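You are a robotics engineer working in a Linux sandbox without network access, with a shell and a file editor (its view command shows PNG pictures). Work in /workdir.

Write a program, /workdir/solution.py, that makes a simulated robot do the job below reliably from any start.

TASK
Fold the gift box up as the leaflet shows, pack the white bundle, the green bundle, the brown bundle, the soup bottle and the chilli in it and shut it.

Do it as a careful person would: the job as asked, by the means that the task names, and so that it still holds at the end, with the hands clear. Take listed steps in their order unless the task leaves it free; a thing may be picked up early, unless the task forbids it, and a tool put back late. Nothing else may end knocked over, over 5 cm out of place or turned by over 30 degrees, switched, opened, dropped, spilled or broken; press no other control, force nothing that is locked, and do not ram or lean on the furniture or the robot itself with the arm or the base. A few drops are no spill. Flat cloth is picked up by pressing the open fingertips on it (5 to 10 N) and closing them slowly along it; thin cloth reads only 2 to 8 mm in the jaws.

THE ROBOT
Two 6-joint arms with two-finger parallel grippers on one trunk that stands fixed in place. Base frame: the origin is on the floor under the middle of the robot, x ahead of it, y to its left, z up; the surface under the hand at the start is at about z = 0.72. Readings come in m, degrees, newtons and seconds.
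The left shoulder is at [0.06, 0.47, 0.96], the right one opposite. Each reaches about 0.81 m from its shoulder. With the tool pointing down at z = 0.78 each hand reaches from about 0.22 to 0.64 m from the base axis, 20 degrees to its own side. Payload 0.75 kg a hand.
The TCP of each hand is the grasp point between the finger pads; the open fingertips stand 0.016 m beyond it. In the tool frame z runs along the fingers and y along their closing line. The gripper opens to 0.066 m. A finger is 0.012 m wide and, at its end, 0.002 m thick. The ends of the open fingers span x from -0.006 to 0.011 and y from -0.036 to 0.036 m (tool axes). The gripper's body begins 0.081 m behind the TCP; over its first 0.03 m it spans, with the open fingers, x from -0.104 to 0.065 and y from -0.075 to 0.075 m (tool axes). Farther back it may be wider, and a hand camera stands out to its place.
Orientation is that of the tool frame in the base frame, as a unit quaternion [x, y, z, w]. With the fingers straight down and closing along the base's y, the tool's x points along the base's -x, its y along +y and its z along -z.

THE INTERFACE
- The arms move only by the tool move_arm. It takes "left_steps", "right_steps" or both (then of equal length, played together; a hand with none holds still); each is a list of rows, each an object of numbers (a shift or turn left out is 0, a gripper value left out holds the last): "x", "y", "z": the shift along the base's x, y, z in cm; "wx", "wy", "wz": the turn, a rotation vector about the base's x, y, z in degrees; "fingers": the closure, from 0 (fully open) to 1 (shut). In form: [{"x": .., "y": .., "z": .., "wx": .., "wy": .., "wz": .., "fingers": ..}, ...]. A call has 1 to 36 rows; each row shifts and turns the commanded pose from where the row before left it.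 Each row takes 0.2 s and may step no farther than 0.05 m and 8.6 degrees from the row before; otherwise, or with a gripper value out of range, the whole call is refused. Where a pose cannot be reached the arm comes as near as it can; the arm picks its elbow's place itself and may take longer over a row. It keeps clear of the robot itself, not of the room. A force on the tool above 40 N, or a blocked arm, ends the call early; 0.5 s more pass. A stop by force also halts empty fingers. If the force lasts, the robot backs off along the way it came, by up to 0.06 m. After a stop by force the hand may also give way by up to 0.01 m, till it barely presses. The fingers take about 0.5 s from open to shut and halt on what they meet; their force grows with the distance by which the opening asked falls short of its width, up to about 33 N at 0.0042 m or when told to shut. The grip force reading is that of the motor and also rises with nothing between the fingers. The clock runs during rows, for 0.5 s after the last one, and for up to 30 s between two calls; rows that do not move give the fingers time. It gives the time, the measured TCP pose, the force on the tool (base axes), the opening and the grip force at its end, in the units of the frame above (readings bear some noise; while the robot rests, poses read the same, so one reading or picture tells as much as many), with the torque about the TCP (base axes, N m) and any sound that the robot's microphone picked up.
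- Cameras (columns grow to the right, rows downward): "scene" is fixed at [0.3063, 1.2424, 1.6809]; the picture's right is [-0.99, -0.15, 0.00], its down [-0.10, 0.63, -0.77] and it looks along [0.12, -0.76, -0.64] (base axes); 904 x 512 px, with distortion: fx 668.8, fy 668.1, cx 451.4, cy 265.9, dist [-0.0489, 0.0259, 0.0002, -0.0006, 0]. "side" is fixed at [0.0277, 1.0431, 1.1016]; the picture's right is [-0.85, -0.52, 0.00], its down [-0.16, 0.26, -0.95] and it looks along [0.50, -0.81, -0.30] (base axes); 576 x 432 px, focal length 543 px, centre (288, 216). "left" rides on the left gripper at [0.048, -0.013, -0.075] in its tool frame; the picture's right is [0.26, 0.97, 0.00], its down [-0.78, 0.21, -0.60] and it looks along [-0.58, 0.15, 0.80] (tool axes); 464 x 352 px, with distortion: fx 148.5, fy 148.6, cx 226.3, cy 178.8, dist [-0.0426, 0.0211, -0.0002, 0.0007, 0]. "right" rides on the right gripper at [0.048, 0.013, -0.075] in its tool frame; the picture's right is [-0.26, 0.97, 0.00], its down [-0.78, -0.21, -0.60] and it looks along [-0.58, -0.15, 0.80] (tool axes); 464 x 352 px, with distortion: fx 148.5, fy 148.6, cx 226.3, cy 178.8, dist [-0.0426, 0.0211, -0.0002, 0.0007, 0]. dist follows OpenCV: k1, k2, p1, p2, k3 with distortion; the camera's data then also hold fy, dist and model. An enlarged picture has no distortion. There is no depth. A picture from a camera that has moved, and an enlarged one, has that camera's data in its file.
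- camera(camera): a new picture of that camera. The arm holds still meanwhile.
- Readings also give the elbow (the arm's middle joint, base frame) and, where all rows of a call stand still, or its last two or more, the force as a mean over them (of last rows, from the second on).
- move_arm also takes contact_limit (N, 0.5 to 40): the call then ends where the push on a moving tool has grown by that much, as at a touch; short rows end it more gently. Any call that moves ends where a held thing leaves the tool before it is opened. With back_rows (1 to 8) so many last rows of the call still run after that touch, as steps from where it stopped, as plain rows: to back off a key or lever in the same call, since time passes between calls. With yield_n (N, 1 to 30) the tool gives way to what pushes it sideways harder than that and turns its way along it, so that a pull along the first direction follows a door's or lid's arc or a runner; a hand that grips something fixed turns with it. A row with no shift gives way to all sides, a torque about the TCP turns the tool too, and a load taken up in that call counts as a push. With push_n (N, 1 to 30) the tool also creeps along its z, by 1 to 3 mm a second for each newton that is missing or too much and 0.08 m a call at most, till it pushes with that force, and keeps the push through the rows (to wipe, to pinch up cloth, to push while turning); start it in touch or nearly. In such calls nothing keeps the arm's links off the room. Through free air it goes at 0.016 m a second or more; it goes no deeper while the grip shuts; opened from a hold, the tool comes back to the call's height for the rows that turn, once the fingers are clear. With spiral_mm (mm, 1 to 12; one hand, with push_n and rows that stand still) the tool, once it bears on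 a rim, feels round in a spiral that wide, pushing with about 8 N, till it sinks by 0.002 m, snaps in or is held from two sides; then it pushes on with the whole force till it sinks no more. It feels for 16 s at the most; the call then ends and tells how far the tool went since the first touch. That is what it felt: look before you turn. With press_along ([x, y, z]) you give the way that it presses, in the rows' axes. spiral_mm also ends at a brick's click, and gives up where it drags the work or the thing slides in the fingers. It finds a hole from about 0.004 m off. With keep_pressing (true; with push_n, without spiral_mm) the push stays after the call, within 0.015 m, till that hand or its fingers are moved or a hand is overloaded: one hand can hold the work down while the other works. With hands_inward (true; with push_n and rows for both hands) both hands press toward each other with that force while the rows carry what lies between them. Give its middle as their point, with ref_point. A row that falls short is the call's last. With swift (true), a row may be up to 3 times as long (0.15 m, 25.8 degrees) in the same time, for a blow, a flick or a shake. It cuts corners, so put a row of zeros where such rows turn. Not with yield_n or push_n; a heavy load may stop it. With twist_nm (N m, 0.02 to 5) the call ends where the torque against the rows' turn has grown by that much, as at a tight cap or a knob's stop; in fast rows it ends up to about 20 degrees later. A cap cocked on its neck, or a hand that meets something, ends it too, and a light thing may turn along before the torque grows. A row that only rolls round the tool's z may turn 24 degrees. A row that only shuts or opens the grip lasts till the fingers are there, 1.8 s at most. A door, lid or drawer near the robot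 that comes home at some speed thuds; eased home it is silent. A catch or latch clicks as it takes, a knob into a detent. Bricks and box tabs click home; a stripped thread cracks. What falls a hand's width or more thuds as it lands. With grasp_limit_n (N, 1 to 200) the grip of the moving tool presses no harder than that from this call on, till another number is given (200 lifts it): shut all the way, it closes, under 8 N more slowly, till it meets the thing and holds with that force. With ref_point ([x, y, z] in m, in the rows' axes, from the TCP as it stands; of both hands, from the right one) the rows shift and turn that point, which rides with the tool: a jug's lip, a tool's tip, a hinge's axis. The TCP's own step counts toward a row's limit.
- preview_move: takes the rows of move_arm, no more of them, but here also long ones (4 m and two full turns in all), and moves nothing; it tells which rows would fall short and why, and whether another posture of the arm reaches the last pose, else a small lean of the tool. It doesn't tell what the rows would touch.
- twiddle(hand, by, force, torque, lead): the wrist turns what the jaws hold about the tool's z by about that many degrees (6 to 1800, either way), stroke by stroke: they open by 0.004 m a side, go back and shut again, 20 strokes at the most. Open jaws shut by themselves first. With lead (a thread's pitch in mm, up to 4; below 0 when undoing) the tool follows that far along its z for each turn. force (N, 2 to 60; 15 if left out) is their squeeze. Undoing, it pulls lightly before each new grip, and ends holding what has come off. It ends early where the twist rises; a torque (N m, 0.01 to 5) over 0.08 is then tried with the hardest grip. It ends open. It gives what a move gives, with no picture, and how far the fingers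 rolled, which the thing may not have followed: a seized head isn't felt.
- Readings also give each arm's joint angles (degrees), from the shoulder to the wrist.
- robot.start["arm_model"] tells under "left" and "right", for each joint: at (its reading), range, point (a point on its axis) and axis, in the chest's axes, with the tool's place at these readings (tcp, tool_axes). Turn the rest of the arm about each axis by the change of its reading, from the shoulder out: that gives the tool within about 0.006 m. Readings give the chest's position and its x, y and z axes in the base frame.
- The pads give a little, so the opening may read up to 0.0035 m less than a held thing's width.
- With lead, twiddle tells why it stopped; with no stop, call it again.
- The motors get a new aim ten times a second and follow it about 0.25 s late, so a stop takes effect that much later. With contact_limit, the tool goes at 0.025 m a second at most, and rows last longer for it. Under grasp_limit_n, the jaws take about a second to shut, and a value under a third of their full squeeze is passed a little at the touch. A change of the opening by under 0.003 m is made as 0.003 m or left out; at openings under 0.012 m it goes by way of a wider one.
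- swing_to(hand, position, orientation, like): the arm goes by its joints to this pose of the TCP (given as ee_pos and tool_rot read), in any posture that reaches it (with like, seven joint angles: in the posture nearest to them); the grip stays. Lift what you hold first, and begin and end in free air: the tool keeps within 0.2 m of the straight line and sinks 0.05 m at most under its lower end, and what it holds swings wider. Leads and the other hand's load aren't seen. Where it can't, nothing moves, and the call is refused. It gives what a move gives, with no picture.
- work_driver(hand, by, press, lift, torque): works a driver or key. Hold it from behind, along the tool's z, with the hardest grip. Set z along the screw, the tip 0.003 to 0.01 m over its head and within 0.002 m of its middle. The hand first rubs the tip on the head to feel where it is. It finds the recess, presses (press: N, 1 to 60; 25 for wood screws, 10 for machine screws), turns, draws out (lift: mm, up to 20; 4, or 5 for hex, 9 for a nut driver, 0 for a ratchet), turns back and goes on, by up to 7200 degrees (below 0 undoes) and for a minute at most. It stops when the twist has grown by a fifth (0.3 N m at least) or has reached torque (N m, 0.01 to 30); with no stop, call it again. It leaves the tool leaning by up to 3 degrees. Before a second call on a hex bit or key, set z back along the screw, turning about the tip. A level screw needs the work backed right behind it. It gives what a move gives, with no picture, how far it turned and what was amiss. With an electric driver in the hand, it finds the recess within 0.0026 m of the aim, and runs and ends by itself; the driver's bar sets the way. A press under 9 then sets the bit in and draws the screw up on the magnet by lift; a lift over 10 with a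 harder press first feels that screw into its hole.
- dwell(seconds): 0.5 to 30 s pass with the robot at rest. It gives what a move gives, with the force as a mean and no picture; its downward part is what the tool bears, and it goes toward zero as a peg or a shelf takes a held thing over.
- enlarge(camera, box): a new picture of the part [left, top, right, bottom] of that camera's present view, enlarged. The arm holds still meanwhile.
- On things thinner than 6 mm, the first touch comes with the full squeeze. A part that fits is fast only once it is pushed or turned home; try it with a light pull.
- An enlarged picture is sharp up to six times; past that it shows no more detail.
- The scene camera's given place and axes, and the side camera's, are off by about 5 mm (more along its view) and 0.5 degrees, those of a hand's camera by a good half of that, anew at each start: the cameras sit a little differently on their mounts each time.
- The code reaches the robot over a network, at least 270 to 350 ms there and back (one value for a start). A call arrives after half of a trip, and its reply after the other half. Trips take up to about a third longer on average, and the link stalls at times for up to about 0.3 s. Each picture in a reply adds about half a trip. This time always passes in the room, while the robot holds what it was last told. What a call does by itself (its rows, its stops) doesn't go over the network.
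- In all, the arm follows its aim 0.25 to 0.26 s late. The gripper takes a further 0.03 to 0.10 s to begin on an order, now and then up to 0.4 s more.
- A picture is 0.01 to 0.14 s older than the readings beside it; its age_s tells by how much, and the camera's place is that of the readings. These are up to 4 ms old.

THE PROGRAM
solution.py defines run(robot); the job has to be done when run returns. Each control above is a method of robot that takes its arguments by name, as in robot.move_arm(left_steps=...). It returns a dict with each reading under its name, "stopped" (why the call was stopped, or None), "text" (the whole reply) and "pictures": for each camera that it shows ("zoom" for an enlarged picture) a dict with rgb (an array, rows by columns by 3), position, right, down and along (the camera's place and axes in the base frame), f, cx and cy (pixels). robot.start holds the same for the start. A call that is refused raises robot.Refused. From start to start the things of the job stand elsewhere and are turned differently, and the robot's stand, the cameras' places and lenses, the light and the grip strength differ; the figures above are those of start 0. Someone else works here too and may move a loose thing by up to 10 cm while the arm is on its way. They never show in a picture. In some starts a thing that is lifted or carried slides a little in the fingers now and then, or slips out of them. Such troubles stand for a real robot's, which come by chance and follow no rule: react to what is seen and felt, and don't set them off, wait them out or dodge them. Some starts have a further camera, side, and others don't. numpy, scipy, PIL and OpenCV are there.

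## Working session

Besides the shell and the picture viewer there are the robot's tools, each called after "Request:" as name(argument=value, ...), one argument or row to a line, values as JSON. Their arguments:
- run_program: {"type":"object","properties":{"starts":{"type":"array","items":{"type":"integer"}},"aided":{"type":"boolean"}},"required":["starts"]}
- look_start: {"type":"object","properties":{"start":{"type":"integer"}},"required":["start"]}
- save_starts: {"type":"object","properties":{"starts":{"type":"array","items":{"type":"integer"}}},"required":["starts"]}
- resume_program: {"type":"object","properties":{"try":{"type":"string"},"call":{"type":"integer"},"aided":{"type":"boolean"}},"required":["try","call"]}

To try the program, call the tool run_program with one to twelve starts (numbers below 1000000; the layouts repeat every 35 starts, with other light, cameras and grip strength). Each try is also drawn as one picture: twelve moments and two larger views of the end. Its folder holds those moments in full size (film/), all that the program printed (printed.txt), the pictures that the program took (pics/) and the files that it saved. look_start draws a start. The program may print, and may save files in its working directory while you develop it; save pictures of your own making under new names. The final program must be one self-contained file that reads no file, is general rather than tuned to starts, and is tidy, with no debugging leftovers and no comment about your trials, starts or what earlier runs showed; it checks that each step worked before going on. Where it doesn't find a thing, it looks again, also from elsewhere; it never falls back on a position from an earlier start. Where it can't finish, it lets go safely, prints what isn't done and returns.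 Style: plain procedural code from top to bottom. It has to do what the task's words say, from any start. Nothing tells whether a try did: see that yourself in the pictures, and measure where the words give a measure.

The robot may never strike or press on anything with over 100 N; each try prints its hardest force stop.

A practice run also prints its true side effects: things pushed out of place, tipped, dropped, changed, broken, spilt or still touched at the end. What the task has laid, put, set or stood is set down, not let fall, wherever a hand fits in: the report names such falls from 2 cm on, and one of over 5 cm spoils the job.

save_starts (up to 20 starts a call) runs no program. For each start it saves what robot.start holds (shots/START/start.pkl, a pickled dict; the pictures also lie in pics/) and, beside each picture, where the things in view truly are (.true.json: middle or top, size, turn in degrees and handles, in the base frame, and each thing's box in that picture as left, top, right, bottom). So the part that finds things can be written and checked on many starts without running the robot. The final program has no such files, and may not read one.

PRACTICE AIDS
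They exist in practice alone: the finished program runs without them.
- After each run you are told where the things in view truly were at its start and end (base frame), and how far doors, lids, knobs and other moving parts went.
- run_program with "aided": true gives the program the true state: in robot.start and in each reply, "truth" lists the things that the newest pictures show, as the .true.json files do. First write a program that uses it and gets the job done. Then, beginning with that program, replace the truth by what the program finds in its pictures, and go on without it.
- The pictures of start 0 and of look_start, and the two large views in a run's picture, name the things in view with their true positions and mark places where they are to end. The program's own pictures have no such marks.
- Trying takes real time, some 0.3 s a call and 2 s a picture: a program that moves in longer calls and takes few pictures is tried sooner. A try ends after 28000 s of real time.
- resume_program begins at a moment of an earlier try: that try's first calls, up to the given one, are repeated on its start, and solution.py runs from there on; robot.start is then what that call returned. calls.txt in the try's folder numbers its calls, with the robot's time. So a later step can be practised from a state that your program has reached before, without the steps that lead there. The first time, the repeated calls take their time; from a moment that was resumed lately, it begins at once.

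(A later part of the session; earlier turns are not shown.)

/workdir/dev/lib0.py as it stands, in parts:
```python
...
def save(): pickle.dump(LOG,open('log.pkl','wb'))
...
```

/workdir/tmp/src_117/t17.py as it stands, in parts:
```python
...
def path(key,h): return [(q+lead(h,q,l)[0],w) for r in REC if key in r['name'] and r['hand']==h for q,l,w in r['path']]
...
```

Request:
run_program(
  starts=[72012,73002,74023,75019,76020,77005,78024,79008,80029,81012,82029,83016],
)

```text
start 72012: the program ran to its end; ended at 2023 s after 879 calls; force stops 0; side effects: none; picture: runs/117_start72012/film.png
truly, at the start (base frame, m): gift box middle [0.376, 0.231, 0.721], turned 26.0 degrees; white bundle middle [0.331, -0.019, 0.73], turned 8.0 degrees; gift box inside top [0.376, 0.233, 0.723], turned 26.0 degrees; green bundle middle [0.417, -0.127, 0.73], turned -3.0 degrees; brown bundle middle [0.39, -0.185, 0.73], turned 1.0 degrees; soup bottle middle [0.378, -0.313, 0.732], turned -53.0 degrees; chilli middle [0.548, -0.279, 0.733], turned 20.0 degrees; gift box left front ear middle [0.308, 0.079, 0.721], turned to -0.0 degrees (shut 90.0, open 0.0); gift box front wall middle [0.423, 0.134, 0.721], turned to -0.0 degrees (shut 90.0, open 0.0); gift box wall top middle [0.436, 0.107, 0.721], turned to -0.0 degrees (shut 90.0, open 0.0); gift box inner wall middle [0.449, 0.08, 0.721], turned to -0.0 degrees (shut 90.0, open 0.0); gift box left side middle [0.261, 0.176, 0.721], turned to 0.0 degrees (shut 90.0, open 0.0); gift box left back ear middle [0.214, 0.273, 0.721], turned to 0.0 degrees (shut 90.0, open 0.0); gift box right front ear middle [0.538, 0.19, 0.721], turned to -0.0 degrees (shut 90.0, open 0.0); gift box back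 wall middle [0.329, 0.329, 0.721], turned to -0.0 degrees (shut 90.0, open 0.0); gift box right side middle [0.492, 0.287, 0.721], turned to 0.0 degrees (shut 90.0, open 0.0)
truly, at the end (base frame, m): gift box middle [0.392, -0.064, 0.721], turned -2.0 degrees; white bundle middle [0.39, -0.119, 0.733], turned 179.0 degrees; green bundle middle [0.394, -0.086, 0.733], turned -2.0 degrees; brown bundle middle [0.392, -0.057, 0.733], turned 174.0 degrees; soup bottle middle [0.423, -0.019, 0.735], turned -2.0 degrees; chilli middle [0.343, -0.009, 0.736], turned 78.0 degrees; gift box wall top middle [0.39, -0.142, 0.774], turned to 92.8 degrees (shut 90.0, open 0.0); gift box front wall middle [0.39, -0.145, 0.748], turned to 89.5 degrees (shut 90.0, open 0.0); gift box left front ear middle [0.317, -0.14, 0.748], turned to 89.6 degrees (shut 90.0, open 0.0); gift box inner wall middle [0.39, -0.138, 0.748], turned to 86.4 degrees (shut 90.0, open 0.0); gift box lid flap middle [0.39, -0.134, 0.752], turned to 87.1 degrees (shut 90.0, open 0.0); gift box right front ear middle [0.462, -0.144, 0.748], turned to 89.6 degrees (shut 90.0, open 0.0); gift box lid middle [0.392, -0.056, 0.774], turned to 92.6 degrees (shut 90.0, open 0.0); gift box left lid wing middle [0.296, -0.057, 0.754], turned to 92.1 degrees (shut 90.0, open 0.0); gift box left side middle [0.29, -0.06, 0.748], turned to 89.7 degrees (shut 90.0, open 0.0); gift box right lid wing middle [0.488, -0.063, 0.754], turned to 92.4 degrees (shut 90.0, open 0.0)
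truly, parts that move: gift box left front ear turns from 90 (shut) to 0 (open) degrees: -0 at the start, -68.6 to 154.8 on the way, 89.6 at the end; gift box front wall turns from 90 (shut) to 0 (open) degrees: -0 at the start, -0.1 to 90.6 on the way, 89.5 at the end; gift box wall top turns from 90 (shut) to 0 (open) degrees: -0 at the start, -0.7 to 97.2 on the way, 92.8 at the end; gift box inner wall turns from 90 (shut) to 0 (open) degrees: -0 at the start, -0 to 109.4 on the way, 86.4 at the end; gift box left side turns from 90 (shut) to 0 (open) degrees: 0 at the start, 0 to 157.8 on the way, 89.7 at the end; gift box left back ear turns from 90 (shut) to 0 (open) degrees: 0 at the start, -68.5 to 156.4 on the way, 89.5 at the end; gift box right front ear turns from 90 (shut) to 0 (open) degrees: -0 at the start, -77.1 to 153.4 on the way, 89.6 at the end; gift box back wall turns from 90 (shut) to 0 (open) degrees: -0 at the start, -0.4 to 90.5 on the way, 87.6 at the end
The box is folded, packed and shut.

start 73002: the program ran to its end; ended at 1889 s after 830 calls; force stops 0; side effects: none; picture: runs/117_start73002/film.png
truly, at the start (base frame, m): gift box middle [0.355, 0.122, 0.721], turned 13.0 degrees; white bundle middle [0.495, -0.343, 0.73], turned 87.0 degrees; gift box inside top [0.354, 0.123, 0.723], turned 13.0 degrees; green bundle middle [0.394, -0.214, 0.73], turned -4.0 degrees; brown bundle middle [0.639, -0.149, 0.73], turned -68.0 degrees; soup bottle middle [0.316, -0.303, 0.732], turned -4.0 degrees; chilli middle [0.522, -0.088, 0.733], turned 174.0 degrees; gift box front wall middle [0.379, 0.016, 0.721], turned to -0.0 degrees (shut 90.0, open 0.0); gift box wall top middle [0.386, -0.013, 0.721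], turned to -0.0 degrees (shut 90.0, open 0.0); gift box inner wall middle [0.393, -0.041, 0.721], turned to -0.0 degrees (shut 90.0, open 0.0); gift box left front ear middle [0.254, -0.012, 0.721], turned to -0.0 degrees (shut 90.0, open 0.0); gift box left side middle [0.23, 0.093, 0.721], turned to 0.0 degrees (shut 90.0, open 0.0); gift box right front ear middle [0.504, 0.046, 0.721], turned to -0.0 degrees (shut 90.0, open 0.0); gift box right side middle [0.479, 0.151, 0.721], turned to 0.0 degrees (shut 90.0, open 0.0); gift box back wall middle [0.33, 0.227, 0.721], turned to -0.0 degrees (shut 90.0, open 0.0); gift box left back ear middle [0.206, 0.197, 0.721], turned to 0.0 degrees (shut 90.0, open 0.0)
truly, at the end (base frame, m): gift box middle [0.402, -0.064, 0.721], turned 0.0 degrees; white bundle middle [0.398, -0.118, 0.733], turned 179.0 degrees; gift box inside top [0.402, -0.062, 0.723], turned 0.0 degrees; green bundle middle [0.399, -0.086, 0.733], turned -1.0 degrees; brown bundle middle [0.399, -0.055, 0.733], turned -2.0 degrees; soup bottle middle [0.429, -0.017, 0.735], turned -1.0 degrees; chilli middle [0.35, -0.012, 0.736], turned -154.0 degrees; gift box wall top middle [0.401, -0.142, 0.774], turned to 93.1 degrees (shut 90.0, open 0.0); gift box front wall middle [0.401, -0.146, 0.748], turned to 89.5 degrees (shut 90.0, open 0.0); gift box left front ear middle [0.329, -0.142, 0.748], turned to 89.6 degrees (shut 90.0, open 0.0); gift box inner wall middle [0.401, -0.139, 0.748], turned to 86.1 degrees (shut 90.0, open 0.0); gift box lid flap middle [0.401, -0.134, 0.747], turned to 85.5 degrees (shut 90.0, open 0.0); gift box right front ear middle [0.474, -0.143, 0.748], turned to 89.6 degrees (shut 90.0, open 0.0); gift box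 lid middle [0.402, -0.057, 0.772], turned to 94.3 degrees (shut 90.0, open 0.0); gift box left side middle [0.3, -0.063, 0.748], turned to 89.6 degrees (shut 90.0, open 0.0); gift box left lid wing middle [0.305, -0.059, 0.751], turned to 90.8 degrees (shut 90.0, open 0.0)
truly, parts that move: gift box front wall turns from 90 (shut) to 0 (open) degrees: -0 at the start, -0.1 to 90.6 on the way, 89.5 at the end; gift box wall top turns from 90 (shut) to 0 (open) degrees: -0 at the start, -0.1 to 97.9 on the way, 93.1 at the end; gift box inner wall turns from 90 (shut) to 0 (open) degrees: -0 at the start, -0 to 109 on the way, 86.1 at the end; gift box left front ear turns from 90 (shut) to 0 (open) degrees: -0 at the start, -67.3 to 155.5 on the way, 89.6 at the end; gift box left side turns from 90 (shut) to 0 (open) degrees: 0 at the start, 0 to 157.4 on the way, 89.6 at the end; gift box right front ear turns from 90 (shut) to 0 (open) degrees: -0 at the start, -76.5 to 153.3 on the way, 89.6 at the end; gift box right side turns from 90 (shut) to 0 (open) degrees: 0 at the start, 0 to 160.3 on the way, 89.6 at the end; gift box back wall turns from 90 (shut) to 0 (open) degrees: -0 at the start, -0.6 to 90.5 on the way, 87.7 at the end
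The box is folded, packed and shut.

start 74023: the program ran to its end; ended at 1868 s after 822 calls; force stops 0; side effects: none; picture: runs/117_start74023/film.png
truly, at the start (base frame, m): gift box middle [0.407, 0.254, 0.721], turned 37.0 degrees; white bundle middle [0.33, -0.084, 0.73], turned 18.0 degrees; gift box inside top [0.406, 0.255, 0.723], turned 37.0 degrees; green bundle middle [0.305, -0.251, 0.73], turned 93.0 degrees; brown bundle middle [0.427, -0.288, 0.73], turned -92.0 degrees; soup bottle middle [0.491, -0.198, 0.732], turned 103.0 degrees; chilli middle [0.561, -0.101, 0.733], turned -45.0 degrees; gift box left front ear middle [0.368, 0.091, 0.721], turned to -0.0 degrees (shut 90.0, open 0.0); gift box front wall middle [0.471, 0.167, 0.721], turned to -0.0 degrees (shut 90.0, open 0.0); gift box left side middle [0.304, 0.177, 0.721], turned to 0.0 degrees (shut 90.0, open 0.0); gift box wall top middle [0.489, 0.143, 0.721], turned to -0.0 degrees (shut 90.0, open 0.0); gift box inner wall middle [0.507, 0.119, 0.721], turned to -0.0 degrees (shut 90.0, open 0.0); gift box left back ear middle [0.24, 0.263, 0.721], turned to 0.0 degrees (shut 90.0, open 0.0); gift box back wall middle [0.342, 0.34, 0.721], turned to -0.0 degrees (shut 90.0, open 0.0); gift box right front ear middle [0.574, 0.244, 0.721], turned to -0.0 degrees (shut 90.0, open 0.0); gift box right side middle [0.51, 0.33, 0.721], turned to 0.0 degrees (shut 90.0, open 0.0)
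truly, at the end (base frame, m): gift box middle [0.395, -0.069, 0.721], turned -2.0 degrees; white bundle middle [0.394, -0.119, 0.733], turned 179.0 degrees; gift box inside top [0.395, -0.067, 0.723], turned -2.0 degrees; green bundle middle [0.396, -0.089, 0.733], turned 179.0 degrees; brown bundle middle [0.4, -0.06, 0.733], turned -4.0 degrees; soup bottle middle [0.428, -0.023, 0.735], turned 178.0 degrees; chilli middle [0.345, -0.016, 0.736], turned 77.0 degrees; gift box wall top middle [0.393, -0.147, 0.774], turned to 92.9 degrees (shut 90.0, open 0.0); gift box front wall middle [0.393, -0.15, 0.748], turned to 89.5 degrees (shut 90.0, open 0.0); gift box inner wall middle [0.393, -0.143, 0.748], turned to 86.3 degrees (shut 90.0, open 0.0); gift box left front ear middle [0.321, -0.145, 0.748], turned to 89.6 degrees (shut 90.0, open 0.0); gift box lid flap middle [0.393, -0.139, 0.746], turned to 85.9 degrees (shut 90.0, open 0.0); gift box right front ear middle [0.465, -0.149, 0.748], turned to 89.6 degrees (shut 90.0, open 0.0); gift box lid middle [0.395, -0.062, 0.771], turned to 94.0 degrees (shut 90.0, open 0.0); gift box left side middle [0.294, -0.066, 0.748], turned to 89.6 degrees (shut 90.0, open 0.0); gift box left lid wing middle [0.299, -0.062, 0.751], turned to 90.8 degrees (shut 90.0, open 0.0)
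truly, parts that move: gift box left front ear turns from 90 (shut) to 0 (open) degrees: -0 at the start, -47.8 to 154.5 on the way, 89.6 at the end; gift box front wall turns from 90 (shut) to 0 (open) degrees: -0 at the start, -0.1 to 90.6 on the way, 89.5 at the end; gift box left side turns from 90 (shut) to 0 (open) degrees: 0 at the start, 0 to 151.6 on the way, 89.6 at the end; gift box wall top turns from 90 (shut) to 0 (open) degrees: -0 at the start, -0.2 to 97.3 on the way, 92.9 at the end; gift box inner wall turns from 90 (shut) to 0 (open) degrees: -0 at the start, -0 to 110.2 on the way, 86.3 at the end; gift box left back ear turns from 90 (shut) to 0 (open) degrees: 0 at the start, -47.7 to 155.6 on the way, 89.5 at the end; gift box back wall turns from 90 (shut) to 0 (open) degrees: -0 at the start, -1.2 to 90.5 on the way, 88.5 at the end; gift box right front ear turns from 90 (shut) to 0 (open) degrees: -0 at the start, -77.1 to 155.6 on the way, 89.6 at the end
The box is folded, packed and shut.

start 75019: the program ran to its end; ended at 2362 s after 1025 calls; force stops 0; side effects: none; picture: runs/117_start75019/film.png
truly, at the start (base frame, m): gift box middle [0.36, 0.316, 0.721], turned 21.0 degrees; white bundle middle [0.363, 0.026, 0.73], turned -13.0 degrees; gift box inside top [0.359, 0.317, 0.723], turned 21.0 degrees; green bundle middle [0.319, -0.107, 0.73], turned -16.0 degrees; brown bundle middle [0.432, -0.242, 0.73], turned 18.0 degrees; soup bottle middle [0.512, -0.068, 0.732], turned 67.0 degrees; chilli middle [0.581, -0.08, 0.733], turned -174.0 degrees; gift box front wall middle [0.399, 0.215, 0.721], turned to -0.0 degrees (shut 90.0, open 0.0); gift box wall top middle [0.41, 0.187, 0.721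], turned to -0.0 degrees (shut 90.0, open 0.0); gift box inner wall middle [0.42, 0.159, 0.721], turned to -0.0 degrees (shut 90.0, open 0.0); gift box left front ear middle [0.279, 0.17, 0.721], turned to -0.0 degrees (shut 90.0, open 0.0); gift box left side middle [0.24, 0.27, 0.721], turned to 0.0 degrees (shut 90.0, open 0.0); gift box right front ear middle [0.518, 0.261, 0.721], turned to -0.0 degrees (shut 90.0, open 0.0); moulded cup lid middle [0.6, -0.62, 0.722], turned -150.0 degrees; gift box right side middle [0.48, 0.362, 0.721], turned to 0.0 degrees (shut 90.0, open 0.0); gift box back wall middle [0.321, 0.417, 0.721], turned to -0.0 degrees (shut 90.0, open 0.0)
truly, at the end (base frame, m): gift box middle [0.396, -0.064, 0.721], turned -2.0 degrees; white bundle middle [0.393, -0.117, 0.733], turned -3.0 degrees; gift box inside top [0.396, -0.063, 0.723], turned -2.0 degrees; green bundle middle [0.399, -0.085, 0.733], turned -2.0 degrees; brown bundle middle [0.396, -0.058, 0.733], turned 177.0 degrees; soup bottle middle [0.426, -0.02, 0.735], turned 177.0 degrees; chilli middle [0.347, -0.013, 0.736], turned -62.0 degrees; gift box wall top middle [0.392, -0.143, 0.774], turned to 93.6 degrees (shut 90.0, open 0.0); gift box front wall middle [0.392, -0.146, 0.748], turned to 89.5 degrees (shut 90.0, open 0.0); gift box lid flap middle [0.393, -0.135, 0.753], turned to 87.5 degrees (shut 90.0, open 0.0); gift box inner wall middle [0.393, -0.139, 0.748], turned to 85.6 degrees (shut 90.0, open 0.0); gift box left front ear middle [0.32, -0.14, 0.748], turned to 89.6 degrees (shut 90.0, open 0.0); gift box right front ear middle [0.465, -0.146, 0.748], turned to 89.6 degrees (shut 90.0, open 0.0); gift box lid middle [0.396, -0.057, 0.775],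 turned to 92.1 degrees (shut 90.0, open 0.0); gift box left lid wing middle [0.3, -0.057, 0.754], turned to 92.2 degrees (shut 90.0, open 0.0); gift box left side middle [0.294, -0.06, 0.748], turned to 89.8 degrees (shut 90.0, open 0.0)
truly, parts that move: gift box front wall turns from 90 (shut) to 0 (open) degrees: -0 at the start, -0.1 to 90.6 on the way, 89.5 at the end; gift box wall top turns from 90 (shut) to 0 (open) degrees: -0 at the start, -0.4 to 97.9 on the way, 93.6 at the end; gift box inner wall turns from 90 (shut) to 0 (open) degrees: -0 at the start, -0 to 109.4 on the way, 85.6 at the end; gift box left front ear turns from 90 (shut) to 0 (open) degrees: -0 at the start, -64.5 to 152.9 on the way, 89.6 at the end; gift box left side turns from 90 (shut) to 0 (open) degrees: 0 at the start, 0 to 156.5 on the way, 89.8 at the end; gift box right front ear turns from 90 (shut) to 0 (open) degrees: -0 at the start, -77.1 to 153.3 on the way, 89.6 at the end; gift box right side turns from 90 (shut) to 0 (open) degrees: 0 at the start, 0 to 160.5 on the way, 89.7 at the end; gift box back wall turns from 90 (shut) to 0 (open) degrees: -0 at the start, -0.5 to 90.5 on the way, 87.6 at the end
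The box is folded, packed and shut.

start 76020: the program ran to its end; ended at 2183 s after 989 calls; force stops 0; side effects: none; picture: runs/117_start76020/film.png
truly, at the start (base frame, m): gift box middle [0.428, 0.296, 0.721], turned -25.0 degrees; white bundle middle [0.436, -0.002, 0.73], turned -22.0 degrees; gift box inside top [0.429, 0.297, 0.723], turned -25.0 degrees; green bundle middle [0.61, -0.14, 0.73], turned -101.0 degrees; brown bundle middle [0.433, -0.108, 0.73], turned 0.0 degrees; soup bottle middle [0.397, -0.23, 0.732], turned -173.0 degrees; chilli middle [0.51, -0.209, 0.733], turned -7.0 degrees; gift box inner wall middle [0.359, 0.143, 0.721], turned to -0.0 degrees (shut 90.0, open 0.0); gift box wall top middle [0.371, 0.17, 0.721], turned to -0.0 degrees (shut 90.0, open 0.0); gift box front wall middle [0.383, 0.197, 0.721], turned to -0.0 degrees (shut 90.0, open 0.0); gift box right front ear middle [0.5, 0.145, 0.721], turned to -0.0 degrees (shut 90.0, open 0.0); gift box left front ear middle [0.267, 0.251, 0.721], turned to -0.0 degrees (shut 90.0, open 0.0); gift box right side middle [0.545, 0.242, 0.721], turned to 0.0 degrees (shut 90.0, open 0.0); gift box left side middle [0.312, 0.349, 0.721], turned to 0.0 degrees (shut 90.0, open 0.0); gift box back wall middle [0.473, 0.394, 0.721], turned to -0.0 degrees (shut 90.0, open 0.0); gift box right back ear middle [0.589, 0.34, 0.721], turned to 0.0 degrees (shut 90.0, open 0.0)
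truly, at the end (base frame, m): gift box middle [0.409, -0.072, 0.721], turned -2.0 degrees; white bundle middle [0.404, -0.124, 0.733], turned -4.0 degrees; gift box inside top [0.409, -0.07, 0.723], turned -2.0 degrees; green bundle middle [0.409, -0.096, 0.733], turned -3.0 degrees; brown bundle middle [0.411, -0.067, 0.733], turned -5.0 degrees; soup bottle middle [0.439, -0.027, 0.735], turned -2.0 degrees; chilli middle [0.358, -0.016, 0.736], turned 44.0 degrees; gift box wall top middle [0.406, -0.15, 0.774], turned to 91.6 degrees (shut 90.0, open 0.0); gift box front wall middle [0.406, -0.153, 0.748], turned to 89.5 degrees (shut 90.0, open 0.0); gift box left front ear middle [0.334, -0.147, 0.748], turned to 89.6 degrees (shut 90.0, open 0.0); gift box inner wall middle [0.406, -0.146, 0.748], turned to 87.7 degrees (shut 90.0, open 0.0); gift box lid flap middle [0.406, -0.143, 0.746], turned to 87.7 degrees (shut 90.0, open 0.0); gift box right front ear middle [0.478, -0.153, 0.748], turned to 89.6 degrees (shut 90.0, open 0.0); gift box lid middle [0.409, -0.067, 0.771], turned to 92.5 degrees (shut 90.0, open 0.0); gift box left lid wing middle [0.313, -0.065, 0.751], turned to 91.7 degrees (shut 90.0, open 0.0); gift box left side middle [0.307, -0.068, 0.748], turned to 89.5 degrees (shut 90.0, open 0.0)
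truly, parts that move: gift box inner wall turns from 90 (shut) to 0 (open) degrees: -0 at the start, -0 to 109.2 on the way, 87.7 at the end; gift box wall top turns from 90 (shut) to 0 (open) degrees: -0 at the start, -0.2 to 97.7 on the way, 91.6 at the end; gift box front wall turns from 90 (shut) to 0 (open) degrees: -0 at the start, -0.1 to 90.6 on the way, 89.5 at the end; gift box right front ear turns from 90 (shut) to 0 (open) degrees: -0 at the start, -77.2 to 155.5 on the way, 89.6 at the end; gift box left front ear turns from 90 (shut) to 0 (open) degrees: -0 at the start, -70.2 to 159.1 on the way, 89.6 at the end; gift box right side turns from 90 (shut) to 0 (open) degrees: 0 at the start, 0 to 160.5 on the way, 89.5 at the end; gift box left side turns from 90 (shut) to 0 (open) degrees: 0 at the start, 0 to 158.3 on the way, 89.5 at the end; gift box back wall turns from 90 (shut) to 0 (open) degrees: -0 at the start, -0.2 to 90.5 on the way, 90 at the end
The box is folded, packed and shut.

start 77005: the program ran to its end; ended at 1866 s after 776 calls; force stops 0; side effects: none; picture: runs/117_start77005/film.png
truly, at the start (base frame, m): gift box middle [0.366, 0.239, 0.721], turned -19.0 degrees; white bundle middle [0.366, -0.008, 0.73], turned -3.0 degrees; gift box inside top [0.366, 0.24, 0.723], turned -19.0 degrees; green bundle middle [0.356, -0.128, 0.73], turned -17.0 degrees; brown bundle middle [0.46, -0.283, 0.73], turned 4.0 degrees; soup bottle middle [0.307, -0.263, 0.732], turned 98.0 degrees; chilli middle [0.502, -0.169, 0.733], turned -173.0 degrees; gift box front wall middle [0.33, 0.137, 0.721], turned to -0.0 degrees (shut 90.0, open 0.0); gift box wall top middle [0.32, 0.108, 0.721], turned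 to -0.0 degrees (shut 90.0, open 0.0); gift box inner wall middle [0.31, 0.081, 0.721], turned to -0.0 degrees (shut 90.0, open 0.0); gift box right front ear middle [0.451, 0.095, 0.721], turned to -0.0 degrees (shut 90.0, open 0.0); gift box left front ear middle [0.209, 0.18, 0.721], turned to -0.0 degrees (shut 90.0, open 0.0); gift box right side middle [0.487, 0.197, 0.721], turned to 0.0 degrees (shut 90.0, open 0.0); gift box left side middle [0.245, 0.281, 0.721], turned to 0.0 degrees (shut 90.0, open 0.0); gift box back wall middle [0.401, 0.341, 0.721], turned to -0.0 degrees (shut 90.0, open 0.0); gift box right back ear middle [0.522, 0.298, 0.721], turned to 0.0 degrees (shut 90.0, open 0.0)
truly, at the end (base frame, m): gift box middle [0.405, -0.064, 0.721], turned 0.0 degrees; white bundle middle [0.401, -0.116, 0.733], turned 1.0 degrees; gift box inside top [0.405, -0.063, 0.723], turned 0.0 degrees; green bundle middle [0.404, -0.086, 0.733], turned 0.0 degrees; brown bundle middle [0.401, -0.059, 0.733], turned 178.0 degrees; soup bottle middle [0.433, -0.019, 0.735], turned -178.0 degrees; chilli middle [0.353, -0.014, 0.736], turned -115.0 degrees; gift box wall top middle [0.405, -0.143, 0.774], turned to 93.5 degrees (shut 90.0, open 0.0); gift box front wall middle [0.405, -0.146, 0.748], turned to 89.5 degrees (shut 90.0, open 0.0); gift box left front ear middle [0.333, -0.143, 0.748], turned to 89.6 degrees (shut 90.0, open 0.0); gift box inner wall middle [0.405, -0.139, 0.748], turned to 85.7 degrees (shut 90.0, open 0.0); gift box lid flap middle [0.405, -0.134, 0.748], turned to 86.0 degrees (shut 90.0, open 0.0); gift box right front ear middle [0.477, -0.143, 0.748], turned to 89.6 degrees (shut 90.0, open 0.0); gift box lid middle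 [0.405, -0.057, 0.772], turned to 93.8 degrees (shut 90.0, open 0.0); gift box left side middle [0.304, -0.064, 0.748], turned to 89.7 degrees (shut 90.0, open 0.0); gift box left lid wing middle [0.309, -0.06, 0.752], turned to 92.0 degrees (shut 90.0, open 0.0)
truly, parts that move: gift box front wall turns from 90 (shut) to 0 (open) degrees: -0 at the start, -0.1 to 90.6 on the way, 89.5 at the end; gift box wall top turns from 90 (shut) to 0 (open) degrees: -0 at the start, -0.3 to 97.8 on the way, 93.5 at the end; gift box inner wall turns from 90 (shut) to 0 (open) degrees: -0 at the start, -0 to 109.2 on the way, 85.7 at the end; gift box right front ear turns from 90 (shut) to 0 (open) degrees: -0 at the start, -77.6 to 155.7 on the way, 89.6 at the end; gift box left front ear turns from 90 (shut) to 0 (open) degrees: -0 at the start, -60.4 to 155.3 on the way, 89.6 at the end; gift box right side turns from 90 (shut) to 0 (open) degrees: 0 at the start, 0 to 160.7 on the way, 89.7 at the end; gift box left side turns from 90 (shut) to 0 (open) degrees: 0 at the start, 0 to 155.3 on the way, 89.7 at the end; gift box back wall turns from 90 (shut) to 0 (open) degrees: -0 at the start, -0.3 to 90.5 on the way, 87.7 at the end
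The box is folded, packed and shut.

start 78024: the program ran to its end; ended at 1854 s after 772 calls; force stops 0; side effects: none; picture: runs/117_start78024/film.png
truly, at the start (base frame, m): gift box middle [0.399, 0.111, 0.721], turned 15.0 degrees; white bundle middle [0.467, -0.145, 0.73], turned -7.0 degrees; gift box inside top [0.398, 0.113, 0.723], turned 15.0 degrees; green bundle middle [0.341, -0.219, 0.73], turned -3.0 degrees; brown bundle middle [0.313, -0.306, 0.73], turned 2.0 degrees; soup bottle middle [0.552, -0.236, 0.732], turned 88.0 degrees; chilli middle [0.517, -0.355, 0.733], turned 4.0 degrees; gift box left front ear middle [0.303, -0.026, 0.721], turned to -0.0 degrees (shut 90.0, open 0.0); gift box front wall middle [0.427, 0.007, 0.721], turned to -0.0 degrees (shut 90.0, open 0.0); gift box wall top middle [0.435, -0.022, 0.721], turned to -0.0 degrees (shut 90.0, open 0.0); gift box left side middle [0.275, 0.078, 0.721], turned to 0.0 degrees (shut 90.0, open 0.0); gift box inner wall middle [0.442, -0.05, 0.721], turned to -0.0 degrees (shut 90.0, open 0.0); gift box left back ear middle [0.247, 0.182, 0.721], turned to 0.0 degrees (shut 90.0, open 0.0); gift box right front ear middle [0.55, 0.041, 0.721], turned to -0.0 degrees (shut 90.0, open 0.0); gift box back wall middle [0.37, 0.216, 0.721], turned to -0.0 degrees (shut 90.0, open 0.0); gift box right side middle [0.522, 0.145, 0.721], turned to 0.0 degrees (shut 90.0, open 0.0)
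truly, at the end (base frame, m): gift box middle [0.399, -0.06, 0.721], turned -2.0 degrees; white bundle middle [0.394, -0.111, 0.733], turned -2.0 degrees; gift box inside top [0.399, -0.059, 0.723], turned -2.0 degrees; green bundle middle [0.398, -0.08, 0.733], turned -2.0 degrees; brown bundle middle [0.397, -0.053, 0.733], turned -4.0 degrees; soup bottle middle [0.429, -0.016, 0.735], turned 179.0 degrees; chilli middle [0.35, -0.008, 0.736], turned 92.0 degrees; gift box wall top middle [0.397, -0.139, 0.774], turned to 92.3 degrees (shut 90.0, open 0.0); gift box front wall middle [0.396, -0.142, 0.748], turned to 89.5 degrees (shut 90.0, open 0.0); gift box left front ear middle [0.324, -0.136, 0.748], turned to 89.6 degrees (shut 90.0, open 0.0); gift box inner wall middle [0.397, -0.135, 0.748], turned to 86.9 degrees (shut 90.0, open 0.0); gift box lid flap middle [0.397, -0.131, 0.746], turned to 86.4 degrees (shut 90.0, open 0.0); gift box right front ear middle [0.469, -0.141, 0.748], turned to 89.6 degrees (shut 90.0, open 0.0); gift box lid middle [0.399, -0.054, 0.771], turned to 93.5 degrees (shut 90.0, open 0.0); gift box left side middle [0.298, -0.057, 0.748], turned to 89.6 degrees (shut 90.0, open 0.0); gift box left lid wing middle [0.303, -0.054, 0.751], turned to 93.1 degrees (shut 90.0, open 0.0)
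truly, parts that move: gift box left front ear turns from 90 (shut) to 0 (open) degrees: -0 at the start, -67.2 to 155.3 on the way, 89.6 at the end; gift box front wall turns from 90 (shut) to 0 (open) degrees: -0 at the start, -0.1 to 90.6 on the way, 89.5 at the end; gift box wall top turns from 90 (shut) to 0 (open) degrees: -0 at the start, -0.3 to 97.4 on the way, 92.3 at the end; gift box left side turns from 90 (shut) to 0 (open) degrees: 0 at the start, 0 to 157.4 on the way, 89.6 at the end; gift box inner wall turns from 90 (shut) to 0 (open) degrees: -0 at the start, -0 to 110.2 on the way, 86.9 at the end; gift box left back ear turns from 90 (shut) to 0 (open) degrees: 0 at the start, -67.1 to 156.5 on the way, 89.5 at the end; gift box right front ear turns from 90 (shut) to 0 (open) degrees: -0 at the start, -77.2 to 155.7 on the way, 89.6 at the end; gift box back wall turns from 90 (shut) to 0 (open) degrees: -0 at the start, -1.3 to 90.5 on the way, 88.9 at the end
The box is folded, packed and shut.

start 79008: the program ran to its end; ended at 2019 s after 899 calls; force stops 0; side effects: none; picture: runs/117_start79008/film.png
truly, at the start (base frame, m): gift box middle [0.381, 0.266, 0.721], turned 14.0 degrees; white bundle middle [0.307, -0.016, 0.73], turned 3.0 degrees; gift box inside top [0.381, 0.268, 0.723], turned 14.0 degrees; green bundle middle [0.351, -0.129, 0.73], turned 13.0 degrees; brown bundle middle [0.518, -0.24, 0.73], turned 20.0 degrees; soup bottle middle [0.581, -0.023, 0.732], turned -36.0 degrees; chilli middle [0.517, -0.121, 0.733], turned -148.0 degrees; gift box left front ear middle [0.282, 0.132, 0.721], turned to -0.0 degrees (shut 90.0, open 0.0); gift box front wall middle [0.407, 0.161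, 0.721], turned to -0.0 degrees (shut 90.0, open 0.0); gift box wall top middle [0.414, 0.132, 0.721], turned to -0.0 degrees (shut 90.0, open 0.0); gift box inner wall middle [0.421, 0.104, 0.721], turned to -0.0 degrees (shut 90.0, open 0.0); gift box left side middle [0.257, 0.236, 0.721], turned to 0.0 degrees (shut 90.0, open 0.0); gift box left back ear middle [0.231, 0.341, 0.721], turned to 0.0 degrees (shut 90.0, open 0.0); gift box right front ear middle [0.531, 0.192, 0.721], turned to -0.0 degrees (shut 90.0, open 0.0); gift box back wall middle [0.356, 0.372, 0.721], turned to -0.0 degrees (shut 90.0, open 0.0); gift box right side middle [0.506, 0.296, 0.721], turned to 0.0 degrees (shut 90.0, open 0.0)
truly, at the end (base frame, m): gift box middle [0.405, -0.049, 0.721], turned 0.0 degrees; white bundle middle [0.404, -0.103, 0.733], turned 179.0 degrees; gift box inside top [0.405, -0.047, 0.723], turned 0.0 degrees; green bundle middle [0.406, -0.071, 0.733], turned 178.0 degrees; brown bundle middle [0.402, -0.046, 0.733], turned 178.0 degrees; soup bottle middle [0.433, -0.007, 0.735], turned -2.0 degrees; chilli middle [0.354, 0.003, 0.736], turned -119.0 degrees; gift box wall top middle [0.405, -0.128, 0.774], turned to 92.9 degrees (shut 90.0, open 0.0); gift box front wall middle [0.405, -0.131, 0.748], turned to 89.5 degrees (shut 90.0, open 0.0); gift box left front ear middle [0.332, -0.127, 0.748], turned to 89.6 degrees (shut 90.0, open 0.0); gift box inner wall middle [0.405, -0.124, 0.748], turned to 86.3 degrees (shut 90.0, open 0.0); gift box lid flap middle [0.405, -0.12, 0.746], turned to 86.0 degrees (shut 90.0, open 0.0); gift box right front ear middle [0.477, -0.128, 0.748], turned to 89.6 degrees (shut 90.0, open 0.0); gift box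 lid middle [0.405, -0.043, 0.771], turned to 93.9 degrees (shut 90.0, open 0.0); gift box left side middle [0.304, -0.048, 0.748], turned to 89.7 degrees (shut 90.0, open 0.0); gift box left lid wing middle [0.309, -0.045, 0.751], turned to 91.3 degrees (shut 90.0, open 0.0)
truly, parts that move: gift box left front ear turns from 90 (shut) to 0 (open) degrees: -0 at the start, -55.7 to 155.4 on the way, 89.6 at the end; gift box front wall turns from 90 (shut) to 0 (open) degrees: -0 at the start, -0.1 to 90.6 on the way, 89.5 at the end; gift box wall top turns from 90 (shut) to 0 (open) degrees: -0 at the start, -0.3 to 97.9 on the way, 92.9 at the end; gift box inner wall turns from 90 (shut) to 0 (open) degrees: -0 at the start, -0 to 110.3 on the way, 86.3 at the end; gift box left side turns from 90 (shut) to 0 (open) degrees: 0 at the start, 0 to 153.9 on the way, 89.7 at the end; gift box left back ear turns from 90 (shut) to 0 (open) degrees: 0 at the start, -55.6 to 155.9 on the way, 89.5 at the end; gift box right front ear turns from 90 (shut) to 0 (open) degrees: -0 at the start, -77.3 to 157 on the way, 89.6 at the end; gift box back wall turns from 90 (shut) to 0 (open) degrees: -0 at the start, -0.7 to 90.5 on the way, 88.6 at the end
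The box is folded, packed and shut.

start 80029: the program ran to its end; ended at 1934 s after 841 calls; force stops 0; side effects: none; picture: runs/117_start80029/film.png
truly, at the start (base frame, m): gift box middle [0.35, 0.23, 0.721], turned 16.0 degrees; white bundle middle [0.394, -0.033, 0.73], turned 17.0 degrees; gift box inside top [0.35, 0.232, 0.723], turned 16.0 degrees; green bundle middle [0.362, -0.106, 0.73], turned -4.0 degrees; brown bundle middle [0.402, -0.234, 0.73], turned 57.0 degrees; soup bottle middle [0.586, 0.027, 0.732], turned -14.0 degrees; chilli middle [0.52, -0.135, 0.733], turned 33.0 degrees; gift box right side middle [0.473, 0.266, 0.721], turned to 0.0 degrees (shut 90.0, open 0.0); gift box right back ear middle [0.444, 0.369, 0.721], turned to 0.0 degrees (shut 90.0, open 0.0); gift box back wall middle [0.32, 0.334, 0.721], turned to -0.0 degrees (shut 90.0, open 0.0); gift box right front ear middle [0.503, 0.162, 0.721], turned to -0.0 degrees (shut 90.0, open 0.0); gift box front wall middle [0.38, 0.126, 0.721], turned to -0.0 degrees (shut 90.0, open 0.0); gift box wall top middle [0.388, 0.097, 0.721], turned to -0.0 degrees (shut 90.0, open 0.0); gift box inner wall middle [0.396, 0.069, 0.721], turned to -0.0 degrees (shut 90.0, open 0.0); gift box left side middle [0.227, 0.195, 0.721], turned to 0.0 degrees (shut 90.0, open 0.0); gift box right lid wing middle [0.404, 0.469, 0.721], turned to 0.0 degrees (shut 90.0, open 0.0)
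truly, at the end (base frame, m): gift box middle [0.403, -0.064, 0.721], turned -2.0 degrees; white bundle middle [0.4, -0.115, 0.733], turned 178.0 degrees; gift box inside top [0.403, -0.062, 0.723], turned -2.0 degrees; green bundle middle [0.403, -0.085, 0.733], turned -2.0 degrees; brown bundle middle [0.4, -0.055, 0.733], turned 176.0 degrees; soup bottle middle [0.432, -0.019, 0.735], turned -2.0 degrees; chilli middle [0.352, -0.011, 0.736], turned -149.0 degrees; gift box wall top middle [0.4, -0.142, 0.774], turned to 92.8 degrees (shut 90.0, open 0.0); gift box front wall middle [0.4, -0.146, 0.748], turned to 89.5 degrees (shut 90.0, open 0.0); gift box left front ear middle [0.328, -0.14, 0.748], turned to 89.6 degrees (shut 90.0, open 0.0); gift box inner wall middle [0.4, -0.139, 0.748], turned to 86.4 degrees (shut 90.0, open 0.0); gift box lid flap middle [0.4, -0.134, 0.753], turned to 87.4 degrees (shut 90.0, open 0.0); gift box right front ear middle [0.472, -0.145, 0.748], turned to 89.6 degrees (shut 90.0, open 0.0); gift box lid middle [0.403, -0.057, 0.775], turned to 92.3 degrees (shut 90.0, open 0.0); gift box left lid wing middle [0.307, -0.057, 0.754], turned to 92.2 degrees (shut 90.0, open 0.0); gift box left side middle [0.301, -0.06, 0.748], turned to 89.6 degrees (shut 90.0, open 0.0)
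truly, parts that move: gift box right side turns from 90 (shut) to 0 (open) degrees: 0 at the start, 0 to 160.6 on the way, 89.6 at the end; gift box right back ear turns from 90 (shut) to 0 (open) degrees: 0 at the start, -77.5 to 154.3 on the way, 89.5 at the end; gift box back wall turns from 90 (shut) to 0 (open) degrees: -0 at the start, -0.9 to 90.5 on the way, 87.6 at the end; gift box right front ear turns from 90 (shut) to 0 (open) degrees: -0 at the start, -77.5 to 155.7 on the way, 89.6 at the end; gift box front wall turns from 90 (shut) to 0 (open) degrees: -0 at the start, -0.1 to 90.6 on the way, 89.5 at the end; gift box wall top turns from 90 (shut) to 0 (open) degrees: -0 at the start, -0.1 to 97.2 on the way, 92.8 at the end; gift box inner wall turns from 90 (shut) to 0 (open) degrees: -0 at the start, -0 to 110.2 on the way, 86.4 at the end; gift box left side turns from 90 (shut) to 0 (open) degrees: 0 at the start, 0 to 156.9 on the way, 89.6 at the end
The box is folded, packed and shut.

start 81012: the program ran to its end; ended at 2006 s after 886 calls; force stops 0; side effects: none; picture: runs/117_start81012/film.png
truly, at the start (base frame, m): gift box middle [0.405, 0.254, 0.721], turned -19.0 degrees; white bundle middle [0.377, -0.002, 0.73], turned -5.0 degrees; gift box inside top [0.406, 0.255, 0.723], turned -19.0 degrees; green bundle middle [0.401, -0.067, 0.73], turned 8.0 degrees; brown bundle middle [0.386, -0.208, 0.73], turned -123.0 degrees; soup bottle middle [0.556, -0.115, 0.732], turned 123.0 degrees; chilli middle [0.498, -0.236, 0.733], turned 4.0 degrees; gift box wall top middle [0.359, 0.124, 0.721], turned to -0.0 degrees (shut 90.0, open 0.0); gift box front wall middle [0.369, 0.152, 0.721], turned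 to -0.0 degrees (shut 90.0, open 0.0); gift box inner wall middle [0.35, 0.096, 0.721], turned to -0.0 degrees (shut 90.0, open 0.0); gift box left front ear middle [0.249, 0.195, 0.721], turned to -0.0 degrees (shut 90.0, open 0.0); gift box left side middle [0.284, 0.296, 0.721], turned to 0.0 degrees (shut 90.0, open 0.0); gift box right front ear middle [0.49, 0.11, 0.721], turned to -0.0 degrees (shut 90.0, open 0.0); gift box right side middle [0.526, 0.211, 0.721], turned to 0.0 degrees (shut 90.0, open 0.0); gift box back wall middle [0.441, 0.356, 0.721], turned to -0.0 degrees (shut 90.0, open 0.0); gift box left back ear middle [0.32, 0.398, 0.721], turned to 0.0 degrees (shut 90.0, open 0.0)
truly, at the end (base frame, m): gift box middle [0.398, -0.084, 0.721], turned -5.0 degrees; white bundle middle [0.391, -0.136, 0.734], turned -5.0 degrees; gift box inside top [0.398, -0.083, 0.723], turned -5.0 degrees; green bundle middle [0.396, -0.11, 0.734], turned 174.0 degrees; brown bundle middle [0.399, -0.078, 0.734], turned -7.0 degrees; soup bottle middle [0.431, -0.038, 0.735], turned 174.0 degrees; chilli middle [0.35, -0.031, 0.736], turned 59.0 degrees; gift box wall top middle [0.39, -0.163, 0.774], turned to 91.6 degrees (shut 90.0, open 0.0); gift box front wall middle [0.39, -0.166, 0.748], turned to 89.5 degrees (shut 90.0, open 0.0); gift box inner wall middle [0.391, -0.159, 0.748], turned to 87.6 degrees (shut 90.0, open 0.0); gift box lid flap middle [0.391, -0.154, 0.751], turned to 86.9 degrees (shut 90.0, open 0.0); gift box left front ear middle [0.318, -0.156, 0.748], turned to 89.6 degrees (shut 90.0, open 0.0); gift box right front ear middle [0.462, -0.169, 0.748], turned to 89.6 degrees (shut 90.0, open 0.0); gift box lid middle [0.398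, -0.077, 0.774], turned to 92.8 degrees (shut 90.0, open 0.0); gift box left lid wing middle [0.302, -0.071, 0.753], turned to 92.0 degrees (shut 90.0, open 0.0); gift box left side middle [0.296, -0.075, 0.748], turned to 89.6 degrees (shut 90.0, open 0.0)
truly, parts that move: gift box wall top turns from 90 (shut) to 0 (open) degrees: -0 at the start, -0.2 to 97.1 on the way, 91.6 at the end; gift box front wall turns from 90 (shut) to 0 (open) degrees: -0 at the start, -0.1 to 90.6 on the way, 89.5 at the end; gift box inner wall turns from 90 (shut) to 0 (open) degrees: -0 at the start, -0 to 110.1 on the way, 87.6 at the end; gift box left front ear turns from 90 (shut) to 0 (open) degrees: -0 at the start, -69.4 to 154.6 on the way, 89.6 at the end; gift box left side turns from 90 (shut) to 0 (open) degrees: 0 at the start, 0 to 158.1 on the way, 89.6 at the end; gift box right front ear turns from 90 (shut) to 0 (open) degrees: -0 at the start, -76.9 to 152 on the way, 89.6 at the end; gift box right side turns from 90 (shut) to 0 (open) degrees: 0 at the start, 0 to 160.5 on the way, 89.6 at the end; gift box back wall turns from 90 (shut) to 0 (open) degrees: -0 at the start, -0.3 to 90.5 on the way, 87.6 at the end
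The box is folded, packed and shut.

start 82029: the program ran to its end; ended at 1805 s after 804 calls; force stops 0; side effects: none; picture: runs/117_start82029/film.png
truly, at the start (base frame, m): gift box middle [0.332, 0.299, 0.721], turned 10.0 degrees; white bundle middle [0.313, -0.032, 0.73], turned -5.0 degrees; gift box inside top [0.332, 0.301, 0.723], turned 10.0 degrees; green bundle middle [0.618, -0.065, 0.73], turned 162.0 degrees; brown bundle middle [0.306, -0.216, 0.73], turned 64.0 degrees; soup bottle middle [0.443, -0.151, 0.732], turned -24.0 degrees; chilli middle [0.56, -0.175, 0.733], turned -65.0 degrees; gift box front wall middle [0.351, 0.192, 0.721], turned to -0.0 degrees (shut 90.0, open 0.0); gift box wall top middle [0.356, 0.163, 0.721], turned to -0.0 degrees (shut 90.0, open 0.0); gift box right front ear middle [0.477, 0.215, 0.721], turned to -0.0 degrees (shut 90.0, open 0.0); gift box right side middle [0.459, 0.321, 0.721], turned to 0.0 degrees (shut 90.0, open 0.0); gift box inner wall middle [0.361, 0.134, 0.721], turned to -0.0 degrees (shut 90.0, open 0.0); gift box back wall middle [0.314, 0.406, 0.721], turned to -0.0 degrees (shut 90.0, open 0.0); gift box left front ear middle [0.224, 0.171, 0.721], turned to -0.0 degrees (shut 90.0, open 0.0); gift box left side middle [0.206, 0.277, 0.721], turned to -0.0 degrees (shut 90.0, open 0.0); gift box right back ear middle [0.44, 0.427, 0.721], turned to 0.0 degrees (shut 90.0, open 0.0)
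truly, at the end (base frame, m): gift box middle [0.4, -0.065, 0.721], turned 0.0 degrees; white bundle middle [0.401, -0.122, 0.733], turned 0.0 degrees; gift box inside top [0.4, -0.063, 0.723], turned 0.0 degrees; green bundle middle [0.401, -0.089, 0.733], turned 180.0 degrees; brown bundle middle [0.401, -0.058, 0.733], turned 177.0 degrees; soup bottle middle [0.429, -0.02, 0.735], turned -1.0 degrees; chilli middle [0.349, -0.012, 0.736], turned -8.0 degrees; gift box wall top middle [0.399, -0.143, 0.774], turned to 92.8 degrees (shut 90.0, open 0.0); gift box front wall middle [0.399, -0.147, 0.748], turned to 89.5 degrees (shut 90.0, open 0.0); gift box left front ear middle [0.327, -0.143, 0.748], turned to 89.6 degrees (shut 90.0, open 0.0); gift box inner wall middle [0.4, -0.14, 0.748], turned to 86.4 degrees (shut 90.0, open 0.0); gift box lid flap middle [0.4, -0.135, 0.752], turned to 87.4 degrees (shut 90.0, open 0.0); gift box right front ear middle [0.472, -0.144, 0.748], turned to 89.6 degrees (shut 90.0, open 0.0); gift box lid middle [0.4, -0.058, 0.775], turned to 92.3 degrees (shut 90.0, open 0.0); gift box left lid wing middle [0.304, -0.06, 0.754], turned to 92.1 degrees (shut 90.0, open 0.0); gift box left side middle [0.298, -0.064, 0.748], turned to 89.6 degrees (shut 90.0, open 0.0)
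truly, parts that move: gift box front wall turns from 90 (shut) to 0 (open) degrees: -0 at the start, -0.1 to 90.6 on the way, 89.5 at the end; gift box wall top turns from 90 (shut) to 0 (open) degrees: -0 at the start, -0.2 to 97.4 on the way, 92.8 at the end; gift box right front ear turns from 90 (shut) to 0 (open) degrees: -0 at the start, -77.1 to 155.6 on the way, 89.6 at the end; gift box right side turns from 90 (shut) to 0 (open) degrees: 0 at the start, 0 to 160.5 on the way, 89.6 at the end; gift box inner wall turns from 90 (shut) to 0 (open) degrees: -0 at the start, -0 to 109.2 on the way, 86.4 at the end; gift box back wall turns from 90 (shut) to 0 (open) degrees: -0 at the start, -0.7 to 90.5 on the way, 87.6 at the end; gift box left front ear turns from 90 (shut) to 0 (open) degrees: -0 at the start, -64 to 155.6 on the way, 89.6 at the end; gift box left side turns from 90 (shut) to 0 (open) degrees: -0 at the start, -0 to 156.4 on the way, 89.6 at the end
The box is folded, packed and shut.

start 83016: the program ran to its end; ended at 2220 s after 958 calls; force stops 0; side effects: none; picture: runs/117_start83016/film.png
truly, at the start (base frame, m): gift box middle [0.377, 0.341, 0.721], turned 23.0 degrees; white bundle middle [0.361, 0.042, 0.73], turned 7.0 degrees; gift box inside top [0.376, 0.342, 0.723], turned 23.0 degrees; green bundle middle [0.436, -0.029, 0.73], turned 4.0 degrees; brown bundle middle [0.383, -0.158, 0.73], turned 89.0 degrees; soup bottle middle [0.547, 0.072, 0.732], turned -156.0 degrees; chilli middle [0.507, -0.11, 0.733], turned -9.0 degrees; gift box right side middle [0.495, 0.391, 0.721], turned to 0.0 degrees (shut 90.0, open 0.0); gift box back wall middle [0.335, 0.44, 0.721], turned to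 -0.0 degrees (shut 90.0, open 0.0); gift box right back ear middle [0.453, 0.49, 0.721], turned to 0.0 degrees (shut 90.0, open 0.0); gift box front wall middle [0.419, 0.241, 0.721], turned to -0.0 degrees (shut 90.0, open 0.0); gift box right front ear middle [0.537, 0.292, 0.721], turned to -0.0 degrees (shut 90.0, open 0.0); gift box wall top middle [0.431, 0.213, 0.721], turned to -0.0 degrees (shut 90.0, open 0.0); leaflet middle [0.701, 0.375, 0.853], turned -82.0 degrees; gift box left side middle [0.259, 0.29, 0.721], turned to 0.0 degrees (shut 90.0, open 0.0); gift box inner wall middle [0.442, 0.186, 0.721], turned to -0.0 degrees (shut 90.0, open 0.0)
truly, at the end (base frame, m): gift box middle [0.411, -0.076, 0.721], turned -3.0 degrees; white bundle middle [0.409, -0.126, 0.733], turned 177.0 degrees; green bundle middle [0.409, -0.102, 0.734], turned 177.0 degrees; brown bundle middle [0.411, -0.067, 0.733], turned 174.0 degrees; soup bottle middle [0.442, -0.028, 0.735], turned 177.0 degrees; chilli middle [0.36, -0.024, 0.736], turned -123.0 degrees; gift box wall top middle [0.407, -0.155, 0.774], turned to 93.3 degrees (shut 90.0, open 0.0); gift box front wall middle [0.407, -0.158, 0.748], turned to 89.5 degrees (shut 90.0, open 0.0); gift box left front ear middle [0.335, -0.151, 0.748], turned to 89.6 degrees (shut 90.0, open 0.0); gift box inner wall middle [0.408, -0.151, 0.748], turned to 85.9 degrees (shut 90.0, open 0.0); gift box lid flap middle [0.408, -0.147, 0.751], turned to 87.0 degrees (shut 90.0, open 0.0); gift box right front ear middle [0.48, -0.158, 0.748], turned to 89.6 degrees (shut 90.0, open 0.0); gift box lid middle [0.412, -0.069, 0.774], turned to 92.7 degrees (shut 90.0, open 0.0); gift box left lid wing middle [0.315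, -0.068, 0.754], turned to 91.2 degrees (shut 90.0, open 0.0); gift box left side middle [0.31, -0.071, 0.748], turned to 89.7 degrees (shut 90.0, open 0.0); gift box right lid wing middle [0.508, -0.077, 0.754], turned to 91.7 degrees (shut 90.0, open 0.0)
truly, parts that move: gift box right side turns from 90 (shut) to 0 (open) degrees: 0 at the start, 0 to 160.6 on the way, 89.7 at the end; gift box back wall turns from 90 (shut) to 0 (open) degrees: -0 at the start, -0.8 to 90.5 on the way, 87.6 at the end; gift box right back ear turns from 90 (shut) to 0 (open) degrees: 0 at the start, -77.3 to 155.6 on the way, 89.5 at the end; gift box front wall turns from 90 (shut) to 0 (open) degrees: -0 at the start, -0.1 to 90.6 on the way, 89.5 at the end; gift box right front ear turns from 90 (shut) to 0 (open) degrees: -0 at the start, -77.3 to 153.6 on the way, 89.6 at the end; gift box wall top turns from 90 (shut) to 0 (open) degrees: -0 at the start, -0.3 to 97.4 on the way, 93.3 at the end; gift box left side turns from 90 (shut) to 0 (open) degrees: 0 at the start, 0 to 154.3 on the way, 89.7 at the end; gift box inner wall turns from 90 (shut) to 0 (open) degrees: -0 at the start, -0 to 109.5 on the way, 85.9 at the end
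The box is folded, packed and shut.
```

```bash
cd /workdir && md5sum solution.py tmp/final_117.py runs/117_start83016/solution.py && cat runs/117_*/printed.txt | sort | uniq -c && ls runs/117_start72012/film | tail -5 && python3 - <<'E'
import glob,os
from PIL import Image,ImageDraw
ds=sorted(glob.glob('runs/117_start*'))
W,H=464,352
sheet=Image.new('RGB',(4*W,3*H))
for i,d in enumerate(ds):
    f=max(glob.glob(d+'/pics/*_right.png'),key=lambda p:int(os.path.basename(p).split('_')[0]))
    im=Image.open(f).convert('RGB').resize((W,H)); ImageDraw.Draw(im).text((6,6),d[14:],fill=(255,255,0))
    sheet.paste(im,(i%4*W,i//4*H))
sheet.save('tmp/ends117.png')
E
```

```text
f2f15bf23e114b1c8b9aa1369e74c1f3  solution.py
f2f15bf23e114b1c8b9aa1369e74c1f3  tmp/final_117.py
f2f15bf23e114b1c8b9aa1369e74c1f3  runs/117_start83016/solution.py
     12 The box is folded, packed and shut.
07_910s.png
08_1126s.png
09_1395s.png
10_1727s.png
11_2023s.png
```

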